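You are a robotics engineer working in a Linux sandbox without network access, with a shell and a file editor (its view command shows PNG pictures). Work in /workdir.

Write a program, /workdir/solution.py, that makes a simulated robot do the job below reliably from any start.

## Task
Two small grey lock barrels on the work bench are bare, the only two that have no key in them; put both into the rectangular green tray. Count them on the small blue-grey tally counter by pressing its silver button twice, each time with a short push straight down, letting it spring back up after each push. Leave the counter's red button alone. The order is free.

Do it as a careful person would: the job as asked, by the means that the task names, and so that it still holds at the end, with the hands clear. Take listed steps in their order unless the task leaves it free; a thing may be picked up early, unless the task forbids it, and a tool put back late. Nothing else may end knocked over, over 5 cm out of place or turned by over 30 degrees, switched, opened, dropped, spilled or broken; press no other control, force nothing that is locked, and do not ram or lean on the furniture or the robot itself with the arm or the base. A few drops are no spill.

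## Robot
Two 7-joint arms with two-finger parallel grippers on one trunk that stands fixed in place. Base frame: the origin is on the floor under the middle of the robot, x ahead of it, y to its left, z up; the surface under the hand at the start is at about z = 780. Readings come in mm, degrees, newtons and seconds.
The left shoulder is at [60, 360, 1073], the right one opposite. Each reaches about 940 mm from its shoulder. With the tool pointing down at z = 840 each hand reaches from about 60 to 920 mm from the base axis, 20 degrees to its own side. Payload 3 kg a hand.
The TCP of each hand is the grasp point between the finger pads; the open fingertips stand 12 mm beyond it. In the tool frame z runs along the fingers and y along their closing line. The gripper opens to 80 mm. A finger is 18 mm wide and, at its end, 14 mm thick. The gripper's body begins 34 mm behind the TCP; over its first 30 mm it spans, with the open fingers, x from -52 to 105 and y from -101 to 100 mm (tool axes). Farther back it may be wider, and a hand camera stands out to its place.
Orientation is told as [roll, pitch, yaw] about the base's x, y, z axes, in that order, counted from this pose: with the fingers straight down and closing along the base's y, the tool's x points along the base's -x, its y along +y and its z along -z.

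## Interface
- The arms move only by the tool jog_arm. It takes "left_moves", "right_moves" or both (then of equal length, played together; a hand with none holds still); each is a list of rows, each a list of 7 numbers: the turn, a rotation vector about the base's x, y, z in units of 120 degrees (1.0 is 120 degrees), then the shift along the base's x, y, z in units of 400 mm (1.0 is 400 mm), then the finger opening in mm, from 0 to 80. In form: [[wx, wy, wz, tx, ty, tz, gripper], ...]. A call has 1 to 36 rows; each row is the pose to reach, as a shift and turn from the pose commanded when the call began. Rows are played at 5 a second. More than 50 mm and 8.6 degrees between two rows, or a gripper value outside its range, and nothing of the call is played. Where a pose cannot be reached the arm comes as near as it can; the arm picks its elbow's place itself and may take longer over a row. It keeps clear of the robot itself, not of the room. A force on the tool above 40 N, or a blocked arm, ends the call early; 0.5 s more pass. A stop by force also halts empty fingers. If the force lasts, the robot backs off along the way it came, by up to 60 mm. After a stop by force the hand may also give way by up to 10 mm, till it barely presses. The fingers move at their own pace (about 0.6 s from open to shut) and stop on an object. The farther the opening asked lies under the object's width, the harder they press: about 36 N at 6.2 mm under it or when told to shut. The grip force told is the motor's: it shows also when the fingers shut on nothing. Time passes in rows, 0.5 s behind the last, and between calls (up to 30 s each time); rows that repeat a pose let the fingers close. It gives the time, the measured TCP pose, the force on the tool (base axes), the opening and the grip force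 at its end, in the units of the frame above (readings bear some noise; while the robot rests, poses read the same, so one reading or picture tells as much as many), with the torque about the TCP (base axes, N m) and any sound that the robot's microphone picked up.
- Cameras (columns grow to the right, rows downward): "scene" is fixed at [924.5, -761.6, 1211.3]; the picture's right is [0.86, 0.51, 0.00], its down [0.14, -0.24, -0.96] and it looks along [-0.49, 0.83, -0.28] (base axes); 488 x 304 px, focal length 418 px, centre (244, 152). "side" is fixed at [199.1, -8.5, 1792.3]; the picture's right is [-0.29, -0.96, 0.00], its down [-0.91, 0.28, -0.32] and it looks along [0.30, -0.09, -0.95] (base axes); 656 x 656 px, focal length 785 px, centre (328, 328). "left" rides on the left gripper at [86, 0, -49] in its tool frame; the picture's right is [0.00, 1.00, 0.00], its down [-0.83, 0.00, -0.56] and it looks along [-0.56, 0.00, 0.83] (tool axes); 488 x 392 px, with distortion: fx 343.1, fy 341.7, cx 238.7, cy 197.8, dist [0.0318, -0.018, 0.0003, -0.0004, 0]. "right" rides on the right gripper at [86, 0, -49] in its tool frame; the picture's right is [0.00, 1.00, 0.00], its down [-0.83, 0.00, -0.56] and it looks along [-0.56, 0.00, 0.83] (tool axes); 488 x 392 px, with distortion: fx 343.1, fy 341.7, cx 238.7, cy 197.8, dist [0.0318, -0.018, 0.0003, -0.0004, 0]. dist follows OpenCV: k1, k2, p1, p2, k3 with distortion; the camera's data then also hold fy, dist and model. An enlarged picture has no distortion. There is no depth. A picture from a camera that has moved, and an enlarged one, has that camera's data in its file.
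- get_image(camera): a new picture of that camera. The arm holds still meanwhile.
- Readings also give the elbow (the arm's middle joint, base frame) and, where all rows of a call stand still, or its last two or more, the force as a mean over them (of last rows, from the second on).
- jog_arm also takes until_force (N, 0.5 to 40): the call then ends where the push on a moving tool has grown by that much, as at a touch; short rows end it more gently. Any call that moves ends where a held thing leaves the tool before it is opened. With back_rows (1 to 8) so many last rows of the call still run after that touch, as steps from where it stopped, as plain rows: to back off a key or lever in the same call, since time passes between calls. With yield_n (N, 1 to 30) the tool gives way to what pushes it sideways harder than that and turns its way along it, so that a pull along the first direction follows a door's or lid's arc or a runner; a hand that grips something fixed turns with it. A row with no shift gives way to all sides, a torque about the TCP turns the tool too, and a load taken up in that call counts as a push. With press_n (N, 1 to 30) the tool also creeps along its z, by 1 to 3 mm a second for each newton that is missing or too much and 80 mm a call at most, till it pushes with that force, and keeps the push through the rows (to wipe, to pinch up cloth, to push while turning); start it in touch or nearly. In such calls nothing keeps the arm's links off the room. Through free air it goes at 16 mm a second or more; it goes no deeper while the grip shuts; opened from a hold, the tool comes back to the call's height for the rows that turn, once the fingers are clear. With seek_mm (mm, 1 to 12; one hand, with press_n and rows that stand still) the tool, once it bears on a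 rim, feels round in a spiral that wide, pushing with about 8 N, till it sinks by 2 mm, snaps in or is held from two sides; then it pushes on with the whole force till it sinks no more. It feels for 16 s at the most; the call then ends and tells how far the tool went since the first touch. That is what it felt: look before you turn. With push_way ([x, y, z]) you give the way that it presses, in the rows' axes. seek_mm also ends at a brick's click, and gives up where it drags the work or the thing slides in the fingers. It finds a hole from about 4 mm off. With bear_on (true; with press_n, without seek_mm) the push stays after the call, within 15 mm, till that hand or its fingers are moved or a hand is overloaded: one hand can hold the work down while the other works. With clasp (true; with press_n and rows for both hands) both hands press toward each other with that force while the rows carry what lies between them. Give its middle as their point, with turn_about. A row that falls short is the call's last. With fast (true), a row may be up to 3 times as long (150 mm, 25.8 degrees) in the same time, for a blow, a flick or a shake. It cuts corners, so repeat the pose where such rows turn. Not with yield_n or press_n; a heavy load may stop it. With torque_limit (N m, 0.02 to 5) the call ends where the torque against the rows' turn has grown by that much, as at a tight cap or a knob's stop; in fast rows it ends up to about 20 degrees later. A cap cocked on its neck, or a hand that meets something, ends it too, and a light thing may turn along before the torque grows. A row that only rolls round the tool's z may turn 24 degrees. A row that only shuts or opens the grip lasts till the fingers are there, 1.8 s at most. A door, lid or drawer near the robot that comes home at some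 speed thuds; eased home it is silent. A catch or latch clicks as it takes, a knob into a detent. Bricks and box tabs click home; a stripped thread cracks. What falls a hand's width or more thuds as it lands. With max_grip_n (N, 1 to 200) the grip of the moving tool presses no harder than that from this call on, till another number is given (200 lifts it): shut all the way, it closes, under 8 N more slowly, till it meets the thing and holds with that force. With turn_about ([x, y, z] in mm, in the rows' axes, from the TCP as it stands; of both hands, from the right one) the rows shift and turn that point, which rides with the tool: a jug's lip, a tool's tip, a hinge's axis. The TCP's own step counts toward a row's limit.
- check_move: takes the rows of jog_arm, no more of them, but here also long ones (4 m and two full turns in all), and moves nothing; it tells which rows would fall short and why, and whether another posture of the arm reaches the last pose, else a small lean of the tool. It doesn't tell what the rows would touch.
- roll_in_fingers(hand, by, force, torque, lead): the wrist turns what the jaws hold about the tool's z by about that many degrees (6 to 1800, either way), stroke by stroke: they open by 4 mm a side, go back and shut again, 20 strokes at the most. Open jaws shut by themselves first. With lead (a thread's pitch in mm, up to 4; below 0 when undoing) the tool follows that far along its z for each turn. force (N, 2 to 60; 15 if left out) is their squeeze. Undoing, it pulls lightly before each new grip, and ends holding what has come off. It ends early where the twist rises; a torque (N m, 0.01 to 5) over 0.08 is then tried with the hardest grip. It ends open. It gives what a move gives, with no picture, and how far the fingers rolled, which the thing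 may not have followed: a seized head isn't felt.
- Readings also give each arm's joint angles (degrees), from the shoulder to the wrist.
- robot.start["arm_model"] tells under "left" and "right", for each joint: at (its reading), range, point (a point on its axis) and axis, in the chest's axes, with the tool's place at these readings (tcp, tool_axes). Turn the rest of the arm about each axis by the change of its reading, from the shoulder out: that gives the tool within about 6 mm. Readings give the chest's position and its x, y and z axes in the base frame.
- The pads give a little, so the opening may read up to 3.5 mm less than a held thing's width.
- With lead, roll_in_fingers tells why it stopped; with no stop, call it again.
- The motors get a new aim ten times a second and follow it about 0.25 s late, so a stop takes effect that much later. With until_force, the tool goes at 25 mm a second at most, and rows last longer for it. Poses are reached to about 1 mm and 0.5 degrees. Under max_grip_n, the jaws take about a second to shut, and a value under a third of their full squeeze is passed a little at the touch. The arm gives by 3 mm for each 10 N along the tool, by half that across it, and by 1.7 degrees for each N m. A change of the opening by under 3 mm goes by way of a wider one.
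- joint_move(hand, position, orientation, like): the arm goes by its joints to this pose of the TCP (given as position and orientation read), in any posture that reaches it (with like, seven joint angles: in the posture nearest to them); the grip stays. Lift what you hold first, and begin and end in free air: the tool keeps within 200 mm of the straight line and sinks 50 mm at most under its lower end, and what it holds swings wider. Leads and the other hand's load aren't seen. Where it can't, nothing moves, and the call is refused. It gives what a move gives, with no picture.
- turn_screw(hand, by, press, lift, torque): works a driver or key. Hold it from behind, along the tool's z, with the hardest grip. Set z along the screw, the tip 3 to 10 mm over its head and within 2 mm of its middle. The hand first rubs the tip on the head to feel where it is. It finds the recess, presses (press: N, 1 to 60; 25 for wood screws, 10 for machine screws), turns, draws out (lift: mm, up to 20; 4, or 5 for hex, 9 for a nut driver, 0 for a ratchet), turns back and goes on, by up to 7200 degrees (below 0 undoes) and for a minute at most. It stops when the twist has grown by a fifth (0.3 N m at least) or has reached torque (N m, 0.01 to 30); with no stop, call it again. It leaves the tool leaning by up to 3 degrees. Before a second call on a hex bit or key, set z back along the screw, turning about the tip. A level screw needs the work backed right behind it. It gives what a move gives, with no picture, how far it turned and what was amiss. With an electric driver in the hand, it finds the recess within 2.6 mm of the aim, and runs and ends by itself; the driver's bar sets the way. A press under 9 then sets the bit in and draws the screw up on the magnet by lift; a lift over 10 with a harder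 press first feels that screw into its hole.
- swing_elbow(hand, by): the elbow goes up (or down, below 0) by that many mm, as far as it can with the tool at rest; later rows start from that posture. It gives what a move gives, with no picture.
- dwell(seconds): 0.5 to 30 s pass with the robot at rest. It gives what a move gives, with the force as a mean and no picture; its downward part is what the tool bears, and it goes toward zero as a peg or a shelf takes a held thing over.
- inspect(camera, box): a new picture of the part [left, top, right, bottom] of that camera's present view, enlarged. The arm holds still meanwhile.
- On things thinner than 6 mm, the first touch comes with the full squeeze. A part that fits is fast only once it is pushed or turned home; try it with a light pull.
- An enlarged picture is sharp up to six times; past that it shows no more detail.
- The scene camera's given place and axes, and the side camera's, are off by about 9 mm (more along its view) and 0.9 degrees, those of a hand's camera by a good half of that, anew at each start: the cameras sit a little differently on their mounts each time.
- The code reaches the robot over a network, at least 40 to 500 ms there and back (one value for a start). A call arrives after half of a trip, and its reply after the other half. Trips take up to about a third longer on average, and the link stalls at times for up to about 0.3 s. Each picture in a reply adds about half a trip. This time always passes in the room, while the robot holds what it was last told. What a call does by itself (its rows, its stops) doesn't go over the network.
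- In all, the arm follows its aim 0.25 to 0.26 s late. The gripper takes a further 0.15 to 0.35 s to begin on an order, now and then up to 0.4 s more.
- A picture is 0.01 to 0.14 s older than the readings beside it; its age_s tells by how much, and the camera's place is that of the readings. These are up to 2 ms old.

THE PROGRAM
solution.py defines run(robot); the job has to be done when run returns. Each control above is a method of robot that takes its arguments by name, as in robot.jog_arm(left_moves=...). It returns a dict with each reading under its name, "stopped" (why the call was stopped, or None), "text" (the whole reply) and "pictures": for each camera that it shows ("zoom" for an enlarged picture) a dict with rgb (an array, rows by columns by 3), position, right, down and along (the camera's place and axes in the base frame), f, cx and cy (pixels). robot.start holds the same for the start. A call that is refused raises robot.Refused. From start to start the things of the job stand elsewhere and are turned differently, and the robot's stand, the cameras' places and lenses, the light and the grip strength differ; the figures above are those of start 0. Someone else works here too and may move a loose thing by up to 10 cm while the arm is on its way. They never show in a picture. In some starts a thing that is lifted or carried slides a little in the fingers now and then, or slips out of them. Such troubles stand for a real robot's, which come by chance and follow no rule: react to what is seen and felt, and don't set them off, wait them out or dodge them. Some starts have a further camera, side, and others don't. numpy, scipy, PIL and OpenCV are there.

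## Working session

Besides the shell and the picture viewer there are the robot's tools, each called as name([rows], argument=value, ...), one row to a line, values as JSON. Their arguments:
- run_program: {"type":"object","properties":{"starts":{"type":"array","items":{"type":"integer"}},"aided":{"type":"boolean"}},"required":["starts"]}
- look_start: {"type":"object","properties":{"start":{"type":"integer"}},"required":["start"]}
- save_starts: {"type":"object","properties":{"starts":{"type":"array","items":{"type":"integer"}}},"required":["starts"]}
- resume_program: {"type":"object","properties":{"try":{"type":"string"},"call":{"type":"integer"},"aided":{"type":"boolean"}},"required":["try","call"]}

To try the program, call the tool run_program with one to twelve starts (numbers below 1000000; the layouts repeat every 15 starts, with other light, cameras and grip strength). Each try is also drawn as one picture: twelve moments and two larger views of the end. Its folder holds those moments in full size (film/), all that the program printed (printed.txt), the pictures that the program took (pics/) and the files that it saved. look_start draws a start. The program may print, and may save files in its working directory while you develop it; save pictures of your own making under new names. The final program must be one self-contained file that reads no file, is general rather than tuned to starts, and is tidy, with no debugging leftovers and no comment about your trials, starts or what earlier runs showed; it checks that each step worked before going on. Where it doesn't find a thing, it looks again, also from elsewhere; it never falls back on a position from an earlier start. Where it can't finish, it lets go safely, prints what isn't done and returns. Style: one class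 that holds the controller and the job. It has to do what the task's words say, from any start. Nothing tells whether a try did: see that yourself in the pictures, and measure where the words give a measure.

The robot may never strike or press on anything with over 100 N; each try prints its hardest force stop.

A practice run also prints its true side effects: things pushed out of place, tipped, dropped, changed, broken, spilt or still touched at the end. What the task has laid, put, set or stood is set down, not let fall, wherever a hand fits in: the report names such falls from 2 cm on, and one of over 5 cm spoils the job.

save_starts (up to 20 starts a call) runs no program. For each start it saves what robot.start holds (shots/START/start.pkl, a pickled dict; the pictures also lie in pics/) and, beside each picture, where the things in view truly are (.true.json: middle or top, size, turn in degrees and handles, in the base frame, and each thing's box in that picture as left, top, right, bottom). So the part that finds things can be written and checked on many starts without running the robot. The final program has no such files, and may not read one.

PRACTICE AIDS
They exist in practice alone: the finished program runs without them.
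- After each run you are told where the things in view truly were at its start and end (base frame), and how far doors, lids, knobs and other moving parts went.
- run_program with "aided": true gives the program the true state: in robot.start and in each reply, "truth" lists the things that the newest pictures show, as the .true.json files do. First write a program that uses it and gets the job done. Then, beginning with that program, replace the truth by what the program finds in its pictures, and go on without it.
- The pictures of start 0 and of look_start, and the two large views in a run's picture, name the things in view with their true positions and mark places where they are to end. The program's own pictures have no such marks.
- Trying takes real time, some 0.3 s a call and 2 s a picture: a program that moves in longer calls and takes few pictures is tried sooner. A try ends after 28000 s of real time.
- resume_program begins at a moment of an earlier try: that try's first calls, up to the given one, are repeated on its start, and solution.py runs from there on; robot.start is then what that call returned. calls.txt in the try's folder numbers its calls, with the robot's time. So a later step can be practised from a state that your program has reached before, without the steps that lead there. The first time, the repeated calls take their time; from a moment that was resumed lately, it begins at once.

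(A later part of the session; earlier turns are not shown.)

View /workdir/dev/a.png

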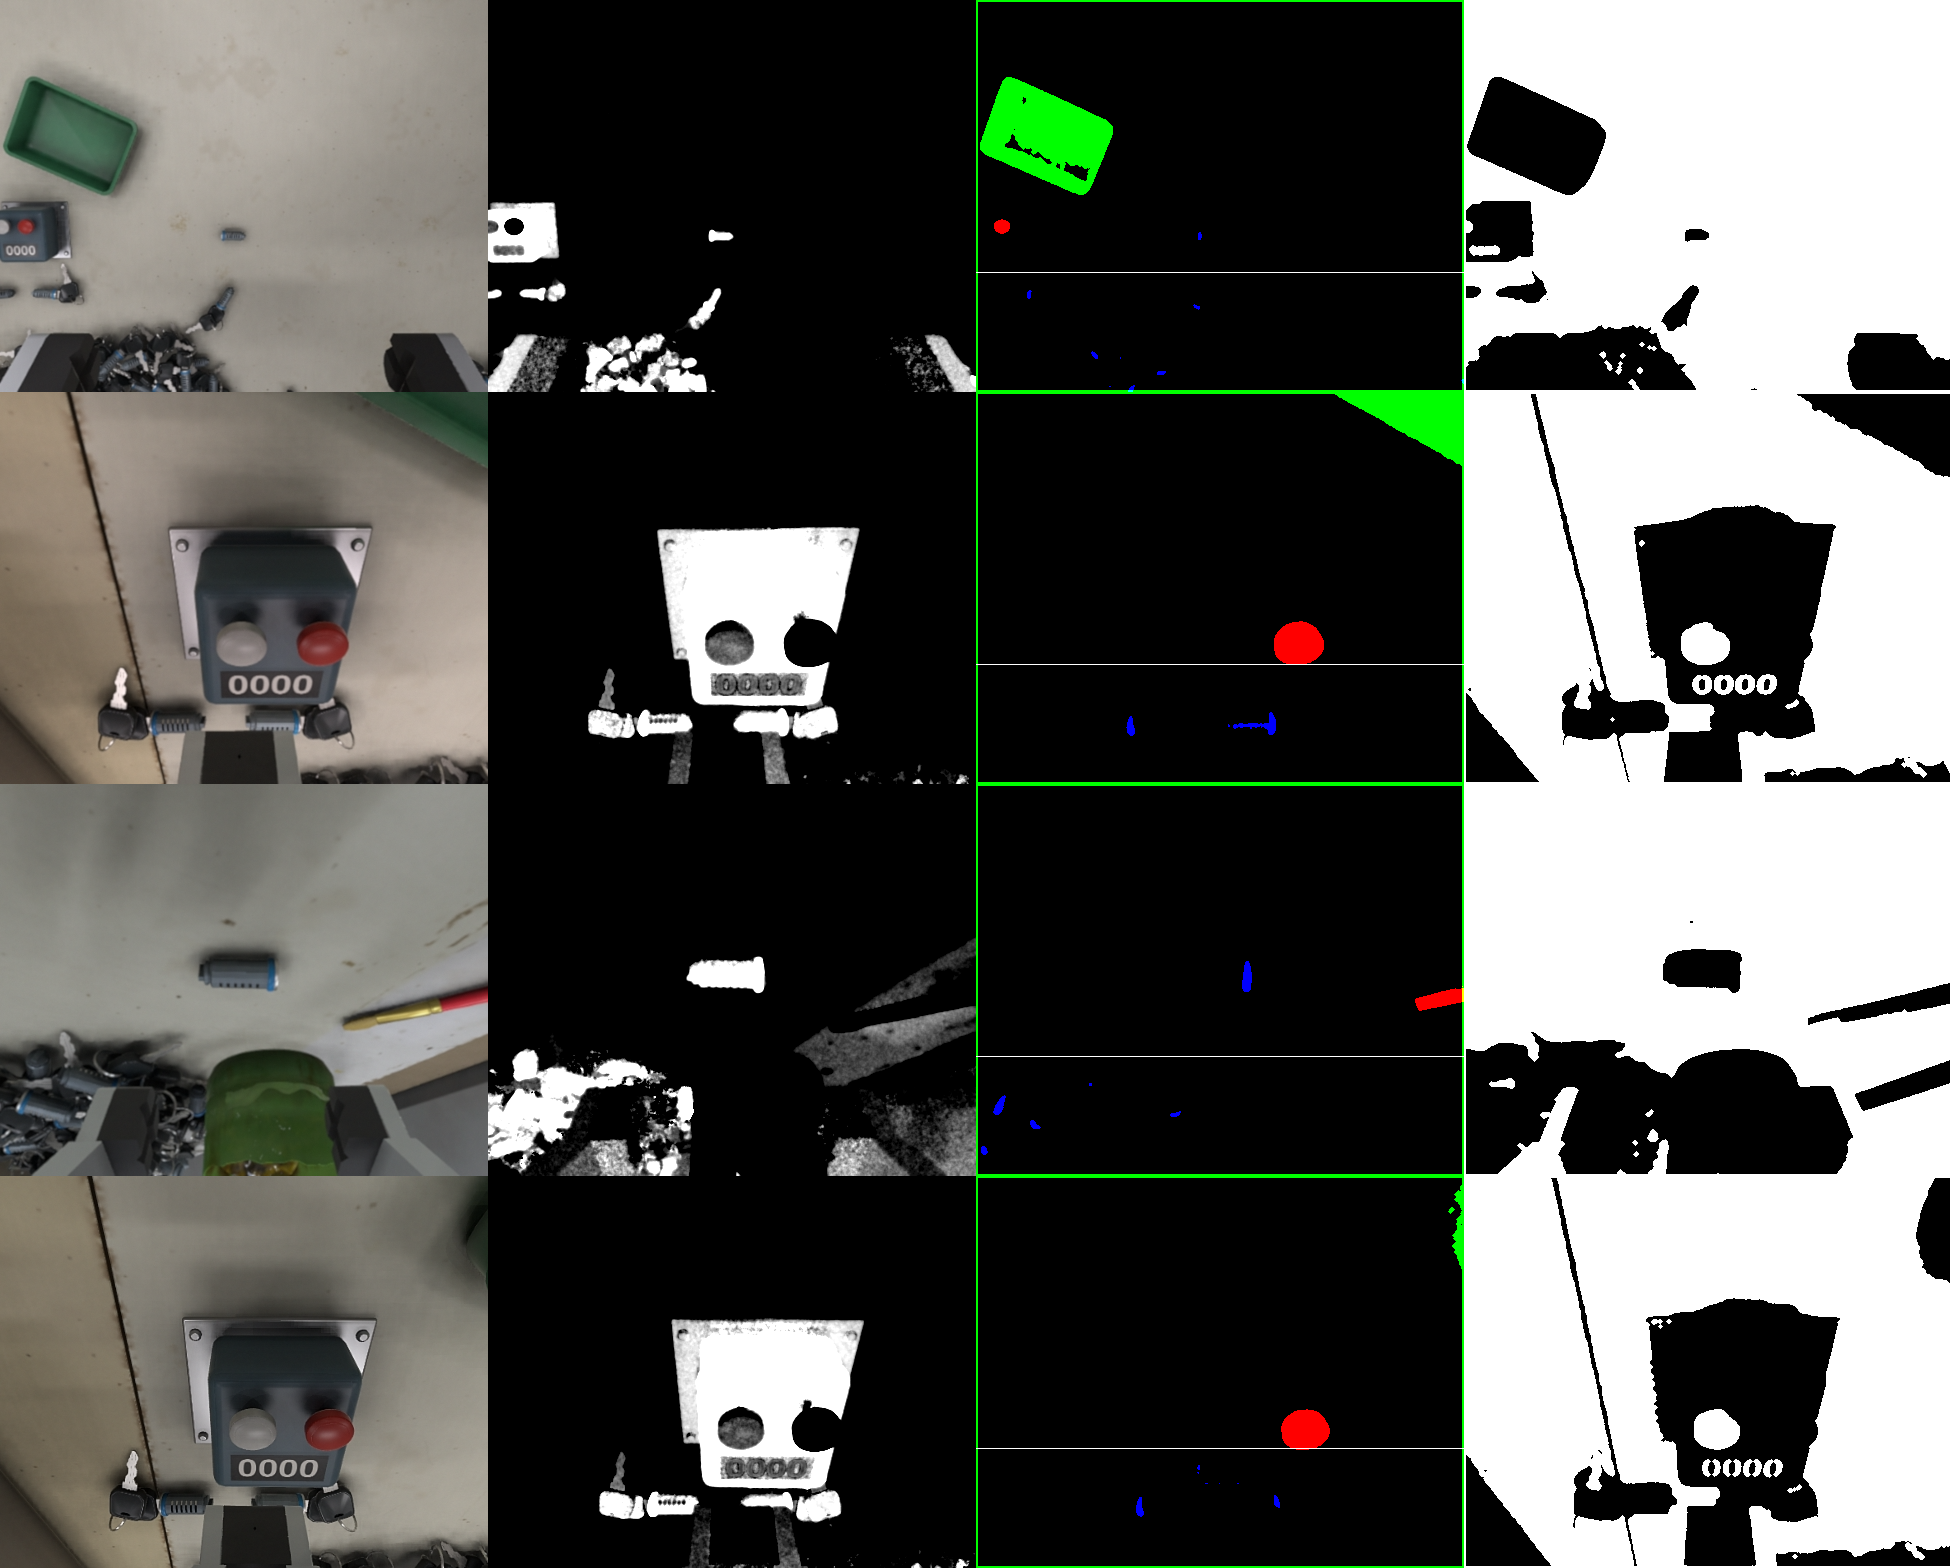

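```bash
cd /workdir && ls && wc -l main.py && cat main.py
```

```text
dev
main.py
pics
runs
shots
solution.py
start0
825 main.py
"""Put the two bare lock barrels into the green tray and count them on the tally counter.

Lengths are in mm and angles in degrees, in the robot's base frame. A pose is
[x, y, z, roll, pitch, yaw] of a hand's TCP. Everything is found with the hand
cameras, each of which is first calibrated on the specks of the bench top.
"""

import itertools
from types import SimpleNamespace

import cv2
import numpy as np
from scipy import ndimage
from scipy.optimize import least_squares
from scipy.spatial.transform import Rotation

# The robot.
SIDE = {"left": 1, "right": -1}
SHOULDER = np.array([60.0, 360.0, 1073.0])
ARM_LENGTH, WRIST_OFFSET, HAND_LENGTH = 713.0, 88.0, 207.0
YAW_RANGE = {"left": (-175, 65), "right": (-65, 175)}
TOOL_DOWN = np.diag([-1.0, 1.0, -1.0])
CAMERA_PLACE = np.array([86.0, 0.0, -49.0])
CAMERA_AXIS = np.array([-0.56, 0.0, 0.83])
TIP, FINGER_WIDTH, FINGER_THICKNESS, BODY_START = 12.0, 18.0, 14.0, 34.0
MAX_ROWS = 36

# The things of the job.
BENCH_HEIGHT = 780.0
BARREL_COUNT = 2
BARREL_LENGTH, BARREL_WIDTH = 33.0, 14.0
TRAY_SIZE, TRAY_FLOOR_SIZE = np.array([140.0, 100.0]), np.array([118.0, 78.0])
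TRAY_HEIGHT, TRAY_FLOOR_HEIGHT = 35.0, 4.0
BUTTON_HEIGHT, BUTTON_DOME, BUTTON_STROKE = 50.0, 3.5, 6.0

# Heights of the TCP over the bench, and ways to look at it.
CARRY_HEIGHT, HOVER_HEIGHT, TRAVEL_HEIGHT, PARK_HEIGHT = 59.0, 85.0, 125.0, 570.0
CALIBRATION_VIEWS = [((480, 0), 480, 25, 0), ((580, 0), 380, 0, -40),
                     ((560, 0), 300, -8, 0), ((580, 0), 380, 0, 40)]
SEARCH_PLACES = [(450, 0), (720, 50), (480, -230), (700, -200), (480, 260), (720, 320), (480, 500)]
MAP_CELL = 4.0
ATTEMPTS = 10


class BarrelJob:
    """The controller and the job. A step that goes wrong raises RuntimeError."""

    def __init__(self, robot):
        self.robot = robot
        self.reading = robot.start
        self.hand = None
        self.pose = {hand: self.measured_pose(hand, 0.0) for hand in SIDE}
        self.opening = {hand: 80.0 for hand in SIDE}
        self.mount = {hand: np.zeros(6) for hand in SIDE}
        self.calibrated = set()
        self.bench = BENCH_HEIGHT
        self.views = []
        self.leads = []
        self.tray = None
        self.grasp = None
        self.failed_grasps = []
        self.stored = 0
        self.counted = 0

    # ------------------------------------------------------------------ the job

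    def run(self):
        try:
            self.work_with("left")
            self.fill_tray()
            self.count_barrels()
            self.fill_tray()
        except (RuntimeError, self.robot.Refused) as trouble:
            print(f"Giving up: {trouble}")
        try:
            self.set_down()
            self.withdraw()
        except (RuntimeError, self.robot.Refused) as trouble:
            print(f"Could not clear the hand: {trouble}")
        done = self.stored == self.counted == BARREL_COUNT
        print(f"{'Done' if done else 'Not done'}: {self.stored} of {BARREL_COUNT} barrels "
              f"in the tray, {self.counted} of {BARREL_COUNT} counted.")

    def fill_tray(self):
        """Fetch barrels until all of them are seen in the tray."""
        for _ in range(ATTEMPTS):
            try:
                if not self.holding():
                    self.check_tray()
                    if self.stored >= BARREL_COUNT:
                        return
                    self.pick_barrel()
                self.place_barrel()
            except RuntimeError as trouble:
                print(f"Trying again: {trouble}")
        raise RuntimeError("the barrels are not all in the tray")

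    def check_tray(self):
        """Find the tray and the barrels in it, with a second look if one seems to be missing."""
        expected = self.stored + (self.grasp is not None)
        for turn in (0, 50, -50):
            view = self.find_tray(turn)
            self.tray.contents = [b for b in self.barrels_in(view) if self.in_tray(b.centre)]
            if len(self.tray.contents) >= expected:
                break
        self.stored = len(self.tray.contents)
        self.grasp = None

    def pick_barrel(self):
        barrel, views = self.find_loose_barrel()
        grasp = self.plan_grasp(barrel, views)
        self.work_with(grasp.hand)
        self.travel(self.at_height(grasp.pose, HOVER_HEIGHT), grasp.opening)
        seen = self.nearest(self.barrels_in(self.look()), barrel.centre, 10)
        if seen is None or abs(self.wrap(seen.yaw - barrel.yaw)) > 20:
            raise RuntimeError("the barrel no longer lies as it did")
        grasp.pose[:2] += (seen.centre - barrel.centre)[:2]

        self.move(self.shifted(grasp.pose, 45), step=25)
        gap = self.feel_down(grasp.pose)
        if gap > 5:
            self.failed_grasps.append(grasp.pose)
            raise RuntimeError(f"the hand met something {gap:.0f} mm above the barrel's place")
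        self.move(self.shifted(self.pose[self.hand], 1))
        width = self.grip(0)
        if abs(width - grasp.width) > 5:
            self.failed_grasps.append(grasp.pose)
            self.grip(grasp.opening)
            raise RuntimeError(f"the fingers shut to {width:.0f} mm, which is not the barrel")
        self.grasp = grasp
        self.leads.pop(0)

    def place_barrel(self):
        self.carry(self.at_height(self.pose[self.hand], CARRY_HEIGHT + self.grasp.hang))
        spot = self.plan_spot()
        for pose in self.plan_route(spot):
            self.carry(pose)
        if not self.tray_unmoved(self.look()):
            self.find_tray()
            raise RuntimeError("the tray has been moved")
        gap = self.feel_down(spot)
        self.confirm_hold()
        if gap > 16 + self.grasp.hang:
            self.find_tray()
            raise RuntimeError(f"the hand met something {gap:.0f} mm above the tray's floor")
        self.grip(self.grasp.width + 7)

    def count_barrels(self):
        """Press the silver button once for each barrel, checking that every press counts."""
        counter = self.find_counter()
        self.work_with("left" if counter.silver[1] > 0 else "right")
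        depth = BUTTON_STROKE + 1
        top = None
        for _ in range(BARREL_COUNT + 4):
            if top is None:
                top, counter = self.locate_button(counter)
                self.travel(self.shifted(top, 40), 0)
                before = self.look()
            self.move(self.shifted(top, 6))
            clicked = self.push(6 + depth)
            self.move(self.shifted(top, 40))
            after = self.look()
            if clicked or self.display_changed(before, after, counter):
                self.counted += 1
            else:
                print("Trying again: the press did not count")
                depth += 1.5
                top = None
            if self.counted == BARREL_COUNT:
                return
            before = after
        raise RuntimeError("the counter does not count")

    def set_down(self):
        """Put a barrel that is still held back where it was picked up."""
        if self.holding():
            self.travel(self.at_height(self.grasp.pose, CARRY_HEIGHT))
            self.feel_down(self.grasp.pose)
            self.grip(self.grasp.opening)

    # ---------------------------------------------------------------- searching

    def work_with(self, hand):
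        """Park the other hand, bring this one over the bench and calibrate its camera."""
        if hand == self.hand:
            return
        if self.hand is not None:
            self.withdraw()
        self.hand = "right" if hand == "left" else "left"
        self.move(self.at_height(self.pose[self.hand], PARK_HEIGHT))
        self.move([400, 400 * SIDE[self.hand], self.bench + PARK_HEIGHT, 0, 0, 0])
        self.hand = hand
        self.move([450, 100 * SIDE[hand], self.pose[hand][2], 0, 0, 0], 80)
        if hand not in self.calibrated:
            views = [self.look_at(*view) for view in CALIBRATION_VIEWS]
            self.calibrate(views)
            self.calibrated.add(hand)

    def find_tray(self, turn=0):
        """Get the whole tray into a close picture and return that picture."""
        known = [self.tray] if self.tray else filter(None, map(self.tray_in, self.views))
        places = [tray.centre for tray in known][:1]
        for tray in self.search(self.tray_in, places, 280, turn):
            for _ in range(3):
                if tray.whole and tray.range < 380:
                    tray.contents = self.carried_along(self.tray, tray)
                    self.tray = tray
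                    return self.views[-1]
                tray = self.tray_in(self.look_at(tray.centre, 320, 10, turn=turn))
                if tray is None:
                    break
        raise RuntimeError("the green tray is not to be seen")

    def find_loose_barrel(self):
        """A bare barrel outside the tray, and two close pictures that both show it."""
        def loose(view):
            return [b for b in self.barrels_in(view) if not self.in_tray(b.centre)]

        def examine(place):
            first = self.look_at(place, 320, turn=30)
            barrel = self.nearest(loose(first), place, 170)
            second = self.look_at(barrel.centre if barrel else place, 320, turn=-30)
            barrel = self.nearest(loose(second), place, 170) or barrel
            if barrel is None:
                return None
            views = [first, second]
            if not all(self.nearest(loose(view), barrel.centre, 8) for view in views):
                views = [self.look_at(barrel.centre, 280, turn=turn) for turn in (-55, 0, 55)]
                seen = [self.nearest(loose(view), barrel.centre, 15) for view in views]
                seen = [b for b in seen if b]
                if not seen:
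                    return None
                barrel = max(seen, key=lambda b: b.score)
            self.leads = [barrel.centre] + [p for p in self.leads[1:]
                                            if np.linalg.norm(p - barrel.centre) > 15]
            return barrel, views

        def note(barrels):
            for barrel in sorted(barrels, key=lambda b: -b.score):
                if all(np.linalg.norm(barrel.centre - lead) > 15 for lead in self.leads):
                    self.leads.append(barrel.centre)

        earlier = [b for view in self.views for b in loose(view)] if not self.stored else []
        for barrels in itertools.chain([earlier], self.search(loose)):
            note(barrels)
            while self.leads:
                found = examine(self.leads[0])
                if found:
                    return found
                self.leads.pop(0)
        raise RuntimeError("no bare barrel is to be seen")

    def find_counter(self):
        earlier = filter(None, map(self.counter_in, reversed(self.views)))
        for counter in itertools.chain(earlier, self.search(self.counter_in)):
            return counter
        raise RuntimeError("the counter is not to be seen")

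    def locate_button(self, guess):
        """The pose that just touches the silver button, from two close views of the counter."""
        for turn in (0, 25, -25):
            aside = self.counter_in(self.look_at(guess.silver, 230, -15, turn=turn))
            if aside is None:
                continue
            self.travel([*aside.silver[:2] + [25, 0], aside.silver[2] + 85, 0, 0, 0], 0)
            above = self.counter_in(self.look())
            if above is None:
                continue
            silver, miss = self.intersect([aside.silver_ray, above.silver_ray])
            red, _ = self.intersect([aside.red_ray, above.red_ray])
            if miss < 3 and abs(silver[2] - red[2]) < 4:
                away = (silver - red)[:2] / np.linalg.norm((silver - red)[:2])
                height = (silver[2] + red[2]) / 2 + BUTTON_DOME + TIP
                above.silver, above.red = silver, red
                return np.array([*silver[:2] + 3 * away, height, 0, 0, 0]), above
        raise RuntimeError("the silver button cannot be made out")

    def search(self, finder, first_places=(), first_distance=None, first_turn=0):
        """Yield what the finder makes out at the given places, then all over the bench."""
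        looks = [(place, first_distance, first_turn) for place in first_places]
        looks += [(place, 450, 0) for place in first_places]
        looks += [(place, 430, turn) for turn in (0, 45, -45) for place in SEARCH_PLACES]
        for place, distance, turn in looks:
            found = finder(self.look_at(place, distance, 10, turn=turn))
            if found:
                yield found

    # ----------------------------------------------------------------- planning

    def plan_grasp(self, barrel, views):
        """The reachable grasp, across the barrel or end to end, that best clears its neighbours."""
        heights = self.height_map(views, barrel.centre[:2] - 160, barrel.centre[:2] + 160, barrel)
        ways = [(skew, BARREL_WIDTH, 30, 20, abs(skew) / 10) for skew in (0, -15, 15)]
        ways.append((90, BARREL_LENGTH, 48, 32, 3))
        grasps = []
        for hand, (skew, width, opening, max_pitch, cost) in itertools.product(SIDE, ways):
            low, high = YAW_RANGE[hand]
            yaws = np.arange(low + (barrel.yaw + skew - low) % 180, high, 180)
            for yaw, pitch in itertools.product(yaws, range(-max_pitch, max_pitch + 1, 4)):
                pose = self.grasp_pose(barrel, pitch, yaw)
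                points = self.hand_points([pose], opening)
                if not self.in_reach(hand, pose) or points.body[:, 2].min() < self.bench + 6:
                    continue
                failures = sum(np.linalg.norm(pose - failed) < 18 for failed in self.failed_grasps)
                total = (cost + abs(pitch) / 8 + abs(yaw) / 90 + 20 * (hand != self.hand)
                         + 15 * failures + self.intrusion(heights, points.fingers, 0)
                         + self.intrusion(heights, points.body, 8))
                hang = BARREL_LENGTH / 2 * abs(np.sin(np.radians(pitch))) * (width == BARREL_WIDTH)
                grasps.append(SimpleNamespace(hand=hand, pose=pose, width=width, opening=opening,
                                              hang=hang, cost=total))
        if not grasps:
            raise RuntimeError("the barrel is out of reach")
        return min(grasps, key=lambda grasp: grasp.cost)

    def grasp_pose(self, barrel, pitch, yaw):
        """The pose whose fingertips touch the bench with the barrel between the pads."""
        axes = self.axes([0, 0, 0, 0, pitch, yaw])
        position = barrel.centre - axes @ [-0.12 * pitch, 0, TIP - 4]
        height = self.bench - TIP * axes[2, 2] + FINGER_WIDTH / 2 * abs(axes[2, 0])
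        return np.array([*position[:2], height, 0, pitch, yaw])

    def plan_spot(self):
        """The pose that lays the barrel in the tray, clear of its walls and of the other barrel."""
        reach = self.grasp.width / 2 + 4 + FINGER_THICKNESS + 4
< truncated lines 334-542 >
...[lit].mean(0)
            origin, _ = self.camera(view)
            return SimpleNamespace(red=red, silver=silver, red_ray=(origin, red),
                                   silver_ray=(origin, silver))
        return None

    def display_changed(self, before, after, counter):
        """Whether the counter's top, where its digits are, differs between two pictures."""
        line = counter.red - counter.silver
        flat = self.grid(np.arange(-24, 24, 0.4), np.arange(-30, 30, 0.4))
        points = self.placed(flat, (counter.red + counter.silver) / 2 - [0, 0, 6],
                             np.degrees(np.arctan2(line[1], line[0])))
        old, new = (np.nan_to_num(self.sample(view, view.bright, points)).reshape(120, -1)
                    for view in (before, after))
        old, new = (ndimage.gaussian_filter(patch, 1.5) for patch in (old, new))
        core = (slice(4, -4),) * 2
        change = min(ndimage.uniform_filter(abs(old - np.roll(new, shift, (0, 1))), 15)[core].max()
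                     for shift in itertools.product(range(-3, 4), repeat=2))
        return change > 0.1

    # ------------------------------------------------------------------ cameras

    def look_at(self, place, distance, pitch=0, yaw=None, turn=0):
        """Take a picture of a place, by default looking outward from the middle of the bench."""
        target = np.array([*place, self.bench][:3], float)
        if yaw is None:
            yaw = np.clip(np.degrees(np.arctan2(target[1], target[0] - 250)), -50, 50)
            yaw = np.clip(yaw + turn, *YAW_RANGE[self.hand])
        for lean in range(0, 50, 8):
            pose = np.array([0, 0, 0, 0, pitch - lean, yaw], float)
            pose[:3] = target - self.axes(pose) @ (distance * CAMERA_AXIS + CAMERA_PLACE)
            pose[2] = max(pose[2], self.bench + TRAVEL_HEIGHT)
            if self.in_reach(self.hand, pose, -10):
                break
        self.travel(pose)
        self.views.append(self.look())
        return self.views[-1]

    def look(self):
        """Take a picture with the working hand and sort its pixels by colour."""
        return self.make_view(self.robot.get_image(camera=self.hand)["pictures"][self.hand])

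    def make_view(self, picture):
        left, _, right = np.linalg.svd(np.c_[picture["right"], picture["down"], picture["along"]])
        lens = np.array([[picture["f"], 0, picture["cx"]],
                         [0, picture.get("fy", picture["f"]), picture["cy"]], [0, 0, 1]])
        view = SimpleNamespace(hand=self.hand, position=np.array(picture["position"]),
                               axes=left @ right, lens=lens, barrels=None,
                               distortion=np.array(picture.get("dist", np.zeros(5)), float))
        # The fingers fill the bottom of the picture.
        tip = np.array([FINGER_WIDTH / 2, 0, TIP]) - CAMERA_PLACE
        slope = np.cross(CAMERA_AXIS, tip)[1] / (CAMERA_AXIS @ tip)
        view.rows = int(lens[1, 2] + lens[1, 1] * (abs(slope) - 0.1))

        rgb = cv2.GaussianBlur(picture["rgb"].astype(np.float32), (0, 0), 0.6)
        pale = rgb[:view.rows].reshape(-1, 3)
        pale = pale[np.argsort(pale.min(1))[int(0.7 * len(pale)):int(0.95 * len(pale))]]
        neutral = pale[pale.min(1) > 0.7 * pale.max(1)]
        white = np.median(neutral, axis=0) if len(neutral) > 2000 else np.full(3, 170.0)
        r, g, b = np.moveaxis(rgb / white, 2, 0)
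        view.bright = (r + g + b) / 3
        level = view.bright + 0.05
        blueness = (b - np.maximum(r, g)) / level
        view.steel = np.clip((np.minimum((b - r) / level, 0.1 + 3 * blueness) - 0.04) / 0.08, 0, 1)
        view.ring = (blueness > 0.12) & (b - r > 0.2)
        view.green = ndimage.binary_opening((g > 1.25 * r) & (g > 1.12 * b) & (b > 0.95 * r)
                                            & (g > 0.1), iterations=2, border_value=1)
        view.red = ndimage.binary_fill_holes((r > 1.5 * g) & (r > 1.5 * b) & (r > 0.3))
        view.dark = (view.bright < 0.42) & (g < 1.2 * r)
        bare = ((view.bright > 0.55) & (abs(2 * g - r - b) < 0.25 * level)
                & (b - r < 0.1 * level) & (r - b < 0.55 * level))
        view.bare = ndimage.binary_opening(bare, iterations=2, border_value=1)
        return view

    def calibrate(self, views):
        """Find how the camera sits on its mount by making the views agree on the bench's specks."""
        xs, ys = np.arange(330.0, 900), np.arange(-330.0, 330)
        plane = self.placed(self.grid(xs, ys), [0, 0, self.bench], 0).reshape(len(xs), len(ys), 3)
        textures, usable = [], []
        for view in views:
            flat = np.nan_to_num(self.sample(view, view.bright, plane)).astype(np.float32)
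            textures.append(cv2.GaussianBlur(flat, (0, 0), 1) - cv2.GaussianBlur(flat, (0, 0), 4))
            clear = ndimage.minimum_filter(flat > 0.62, 35, mode="constant")
            usable.append(np.pad(clear[36:-36, 36:-36], 36).astype(np.uint8))
        pairs = []
        for i, j in itertools.combinations(range(len(views)), 2):
            matches = self.match_specks(textures[i], textures[j], usable[i] & usable[j])
            if len(matches):
                pairs.append([(views[k], self.project(views[k], self.placed(spots, plane[0, 0], 0)))
                              for k, spots in ((i, matches[:, 0]), (j, matches[:, 1]))])

        def misfit(guess):
            self.mount[self.hand] = guess[:6]
            gaps = [(self.on_plane(*one, guess[6]) - self.on_plane(*two, guess[6]))[:, :2].ravel()
                    for one, two in pairs]
            return np.concatenate([*gaps, guess[:3] / 8, guess[3:6] / 0.8, (guess[6:] - self.bench) / 2])

        guess = np.r_[np.zeros(6), self.bench]
        for loss in ("soft_l1", "cauchy"):
            guess = least_squares(misfit, guess, loss=loss).x
        self.mount[self.hand] = guess[:6]
        if not self.calibrated:
            self.bench = guess[6]

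    @staticmethod
    def match_specks(first, second, mask, half=13, reach=22):
        """Pairs of (row, column) at which two pictures of the bench show the same speck."""
        corners = cv2.goodFeaturesToTrack(first, 60, 0.01, 15, mask=mask, blockSize=7)
        matches = []
        for col, row in [] if corners is None else corners[:, 0].astype(int):
            patch, area = (image[row - size:row + size + 1, col - size:col + size + 1]
                           for image, size in ((first, half), (second, half + reach)))
            scores = cv2.matchTemplate(area, patch, cv2.TM_CCOEFF_NORMED)
            _, peak, _, (u, v) = cv2.minMaxLoc(scores)
            if peak > 0.7 and 0 < min(u, v) and max(u, v) < 2 * reach:
                fine = [(a - b) / (2 * (a + b - 2 * peak) - 1e-9)
                        for a, b in (scores[[v - 1, v + 1], u], scores[v, [u - 1, u + 1]])]
                matches.append([(row, col), (row + v - reach + fine[0], col + u - reach + fine[1])])
        return np.array(matches, float)

    def camera(self, view):
        mount = self.mount[view.hand]
        turn = Rotation.from_rotvec(mount[3:], degrees=True).as_matrix()
        return view.position + view.axes @ mount[:3], view.axes @ turn

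    def project(self, view, points):
        origin, axes = self.camera(view)
        local = (points - origin) @ axes
        flat = local[..., :2] / np.maximum(local[..., 2:], 1)
        square = np.minimum((flat ** 2).sum(-1, keepdims=True), 1.2)
        flat = flat * (1 + view.distortion[0] * square + view.distortion[1] * square ** 2)
        return flat * view.lens.diagonal()[:2] + view.lens[:2, 2]

    def sample(self, view, image, points):
        """The image's values at points of the room; NaN where the picture does not show them."""
        pixels = np.moveaxis(self.project(view, points), -1, 0)[::-1]
        return ndimage.map_coordinates(image[:view.rows], pixels, np.float32, order=1, cval=np.nan)

    def on_plane(self, view, pixels, height):
        """The points at a height that these pixels show."""
        if not len(pixels):
            return np.zeros((0, 3))
        origin, axes = self.camera(view)
        flat = cv2.undistortPoints(np.array(pixels, float)[:, None], view.lens,
                                   view.distortion * [1, 1, 0, 0, 0])[:, 0]
        rays = np.c_[flat, np.ones(len(flat))] @ axes.T
        return origin + rays * (height - origin[2]) / np.minimum(rays[:, 2:], -0.01)

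    # ------------------------------------------------------------------- motion

    def jog(self, poses, opening=None, **options):
        """Play poses as the rows of one call and return why it stopped, if it did."""
        start = self.pose[self.hand]
        if opening is not None:
            self.opening[self.hand] = float(opening)
        rows = []
        for pose in poses:
            turn = Rotation.from_matrix(self.axes(pose) @ self.axes(start).T).as_rotvec(degrees=True)
            rows.append([*map(float, np.r_[turn / 120, (pose - start)[:3] / 400]),
                         self.opening[self.hand]])
        self.reading = self.robot.jog_arm(**{f"{self.hand}_moves": rows}, **options)
        measured = self.measured_pose(self.hand, (start[5] + poses[-1][5]) / 2)
        arrived = not self.reading["stopped"] and np.linalg.norm(measured - poses[-1]) < 6
        self.pose[self.hand] = np.array(poses[-1]) if arrived else measured
        return self.reading["stopped"]

    def move(self, pose, opening=None, step=45):
        """Go straight to a pose, easing in and out, by at most step mm a row."""
        start, pose = self.pose[self.hand], np.array(pose, float)
        span = pose - start
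        if abs(span).max() < 0.5 and opening in (None, self.opening[self.hand]):
            return
        pace = max(np.linalg.norm(span[:3]) / step, np.linalg.norm(span[3:]) / 7.5)
        count = int(np.ceil(pace * np.pi / 2)) + 1
        if count >= MAX_ROWS:
            self.move(start + span / 2, opening, step)
            self.move(pose, opening, step)
            return
        shares = (1 - np.cos(np.linspace(0, np.pi, count + 1)[1:])) / 2
        stopped = self.jog([start + share * span for share in (*shares, 1)], opening)
        if stopped or np.linalg.norm(self.pose[self.hand] - pose) > 15:
            raise RuntimeError(f"the {self.hand} hand did not get there ({stopped or 'out of reach'})")

    def travel(self, pose, opening=None):
        """Go to a pose by a way that stays above the things on the bench."""
        pose = np.array(pose, float)
        safe = self.bench + TRAVEL_HEIGHT
        self.move(self.shifted(self.pose[self.hand], max(0, safe - self.pose[self.hand][2])))
        self.move(self.shifted(pose, max(0, safe - pose[2])), opening)
        self.move(pose)

    def withdraw(self):
        """Bring the working hand to the middle, well above the bench."""
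        for height in (220, 330):
            self.travel([450, 100 * SIDE[self.hand], self.bench + height, 0, 0, 0], 80)

    def carry(self, pose):
        try:
            self.move(pose, step=28)
        finally:
            self.confirm_hold()

    def feel_down(self, pose):
        """Lower the hand onto a pose until it touches; return how far above the pose that was."""
        start = self.pose[self.hand]
        heights = np.r_[np.arange(start[2] - 5, pose[2] + 8, -5), np.arange(8, -7, -1.5) + pose[2]]
        self.jog([np.r_[start[:2], z, start[3:]] for z in heights[-MAX_ROWS:]], until_force=4)
        return self.pose[self.hand][2] - pose[2]

    def push(self, depth):
        """Push straight down by depth and come back at once; return whether it clicked."""
        start = self.pose[self.hand]
        shares = (0.25, 0.5, 0.75, 0.92, 1, 1, 0.4, 0)
        stopped = self.jog([self.shifted(start, -share * depth) for share in shares])
        if stopped:
            print(f"The push was cut short: {stopped}")
        return "click" in str(self.reading.get("heard", ""))

    def grip(self, opening):
        self.jog([self.pose[self.hand]] * 3, opening)
        return self.reading[f"{self.hand}_gripper_width"]

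    def holding(self):
        return (self.grasp is not None and self.opening[self.hand] == 0
                and self.reading[f"{self.hand}_gripper_width"] > BARREL_WIDTH / 2)

    def confirm_hold(self):
        if not self.holding():
            self.leads.insert(0, np.r_[self.pose[self.hand][:2], self.bench])
            self.grasp = None
            raise RuntimeError("the barrel has slipped out of the fingers")

    def measured_pose(self, hand, near_yaw):
        pose = np.r_[self.reading[f"{hand}_position"], self.reading[f"{hand}_orientation"]]
        pose[5] = near_yaw + self.wrap(pose[5] - near_yaw)
        return pose

    # ----------------------------------------------------------------- geometry

    def at_height(self, pose, height):
        return self.shifted(pose, self.bench + height - pose[2])

    @staticmethod
    def shifted(pose, up):
        return np.array(pose, float) + [0, 0, up, 0, 0, 0]

    @staticmethod
    def axes(pose):
        return Rotation.from_euler("xyz", pose[3:], degrees=True).as_matrix() @ TOOL_DOWN

    @staticmethod
    def wrap(angle):
        return (angle + 180) % 360 - 180

    @staticmethod
    def grid(xs, ys):
        return np.stack(np.meshgrid(xs, ys, indexing="ij"), -1).reshape(-1, 2).astype(float)

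    @staticmethod
    def circle(radius, count=24):
        angles = np.linspace(0, 2 * np.pi, count, endpoint=False)
        return radius * np.c_[np.cos(angles), np.sin(angles)]

    @staticmethod
    def placed(flat, origin, yaw):
        """Level points (x, y), turned by yaw and set at an origin in the room."""
        x, y = np.moveaxis(np.asarray(flat, float), -1, 0)
        cos, sin = np.cos(np.radians(yaw)), np.sin(np.radians(yaw))
        turned = cos * x - sin * y
        return origin + np.stack([turned, sin * x + cos * y, np.zeros_like(turned)], -1)

    @staticmethod
    def nearest(things, place, limit):
        def distance(thing):
            return np.linalg.norm(thing.centre[:2] - place[:2])
        return min((t for t in things if distance(t) < limit), key=distance, default=None)

    def distance_to_axis(self, barrel, points):
        local = self.placed(points[:, :2] - barrel.centre[:2], np.zeros(3), -barrel.yaw)
        overhang = abs(local[:, 0]) - (BARREL_LENGTH - BARREL_WIDTH) / 2
        return np.hypot(np.maximum(overhang, 0), local[:, 1])

    @staticmethod
    def intersect(rays):
        """The point nearest to rays (origin, through), and by how much they miss it."""
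        ways = [(through - origin) / np.linalg.norm(through - origin) for origin, through in rays]
        across = [np.eye(3) - np.outer(way, way) for way in ways]
        point = np.linalg.solve(sum(across), sum(a @ ray[0] for a, ray in zip(across, rays)))
        return point, max(np.linalg.norm(a @ (point - ray[0])) for a, ray in zip(across, rays))


def run(robot):
    BarrelJob(robot).run()
```

```bash
cd /workdir && cat dev/off.py && cat dev/masks.py && cat dev/mm.py && ls runs shots dev
```

```text
import sys,pickle,glob,time,numpy as np,cv2
sys.path.insert(0,'/workdir')
import main
from types import SimpleNamespace as NS
np.set_printoptions(precision=1,suppress=True,linewidth=220)
def load(f):
    L=pickle.load(open(f,'rb')); J=main.BarrelJob(NS(start=L[0][1])); V=[]
    for h in('left','right'):
        J.hand=h
        vs=[(t,J.make_view(l['pictures'][h]),l) for t,l in L[1:] if h in l.get('pictures',{})]
        J.calibrate([v for t,v,l in vs[:4]]); J.calibrated.add(h); V+=vs
    return J,V,L[0][1]['truth']
if __name__=='__main__':
  for f in sorted(glob.glob('runs/004_*/log.pkl')):
    t0=time.time(); J,V,T=load(f); print('==',f,J.mount,round(J.bench,1),'%.1fs'%(time.time()-t0))
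    B=[x for x in T if x['name']=='lock barrel']; tr=[x for x in T if x['name']=='parts tray' and x['centre'][1]<300][0]; K=np.array([x for x in T if x['name']=='count key'][0]['centre'])
    s='';s2='';s3=''; t0=time.time()
    for i,(t,v,l) in enumerate(V):
        s+=f' |{i}'
        for b in J.barrels_in(v):
            k=min(B,key=lambda x:np.linalg.norm(b.centre-x['centre'])); e=(b.centre-k['centre'])[:2]
            s+=(' %.0f,%.0f,%.0f°(%.2f)'%(*e,J.wrap(b.yaw-k['yaw']),b.score)) if np.linalg.norm(e)<12 else f' FALSE{b.centre[:2]}({b.score:.2f})'
        x=J.tray_in(v)
        if x: s2+=f' |{i} '+('%.0f,%.0f,%.0f°'%(*(x.centre-tr['centre'])[:2],J.wrap(2*(x.yaw-tr['yaw']))/2))+('W' if x.whole else '')
        x=J.counter_in(v)
        if x: s3+=f' |{i} %.1f,%.1f'%tuple((x.silver-K)[:2])
    print('bar',s,'%.1fs'%(time.time()-t0)); print('tray',s2); print('ctr',s3)
import sys; sys.path.insert(0,'dev')
from off import *
rows=[]
for f,ids in [('004_start0',[0,15]),('004_start9',[8,15])]:
    J,V,T=load(f'runs/{f}/log.pkl')
    for i in ids:
        t,v,l=V[i]; im=l['pictures'][v.hand]['rgb'][...,::-1]
        g=lambda m:np.dstack([(np.clip(m,0,1)*255).astype(np.uint8)]*3)
        c=np.dstack([v.ring,v.green,v.red]).astype(np.uint8)*255; c[v.rows]=255
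        rows.append(np.hstack([im,g(v.steel),c,g(v.bare*1.)]))
        if i==0:
            tr=[x for x in T if x['name']=='parts tray'][0]; u=J.project(v,np.array(tr['centre'])).astype(int); print(v.rows,im[u[1],u[0],::-1],im[100,300,::-1])
cv2.imwrite('dev/a.png',np.vstack(rows))
import sys,cv2,numpy as np
out=sys.argv[1]; nc=int(sys.argv[2]); fs=sys.argv[3:]
ims=[]
for f in fs:
    im=cv2.imread(f); h,w=im.shape[:2]; s=min(488/w,392/h); im=cv2.resize(im,None,fx=s,fy=s,interpolation=cv2.INTER_AREA) if s!=1 else im
    c=np.zeros((392,488,3),np.uint8); c[:im.shape[0],:im.shape[1]]=im[:392,:488]
    cv2.putText(c,'/'.join(f.split('/')[-3:]).replace('pics/','')[:-4],(4,14),0,0.45,(0,255,255),1); ims.append(c)
while len(ims)%nc: ims.append(ims[0]*0)
cv2.imwrite(out,np.vstack([np.hstack(ims[i:i+nc]) for i in range(0,len(ims),nc)]))
dev:
a.png
b.png
base.py
cal.py
feat.py
lamp.py
m_left.png
m_right.png
m_scene.png
m_side.png
masks.py
mm.py
mont.py
off.py
summ.py
tin.py

runs:
002_start2
003_start4
004_start0
004_start1
004_start10
004_start11
004_start3
004_start5
004_start6
004_start9

shots:
0
1
10
11
12
13
14
15
16
17
18
19
2
3
4
5
6
7
8
9
```

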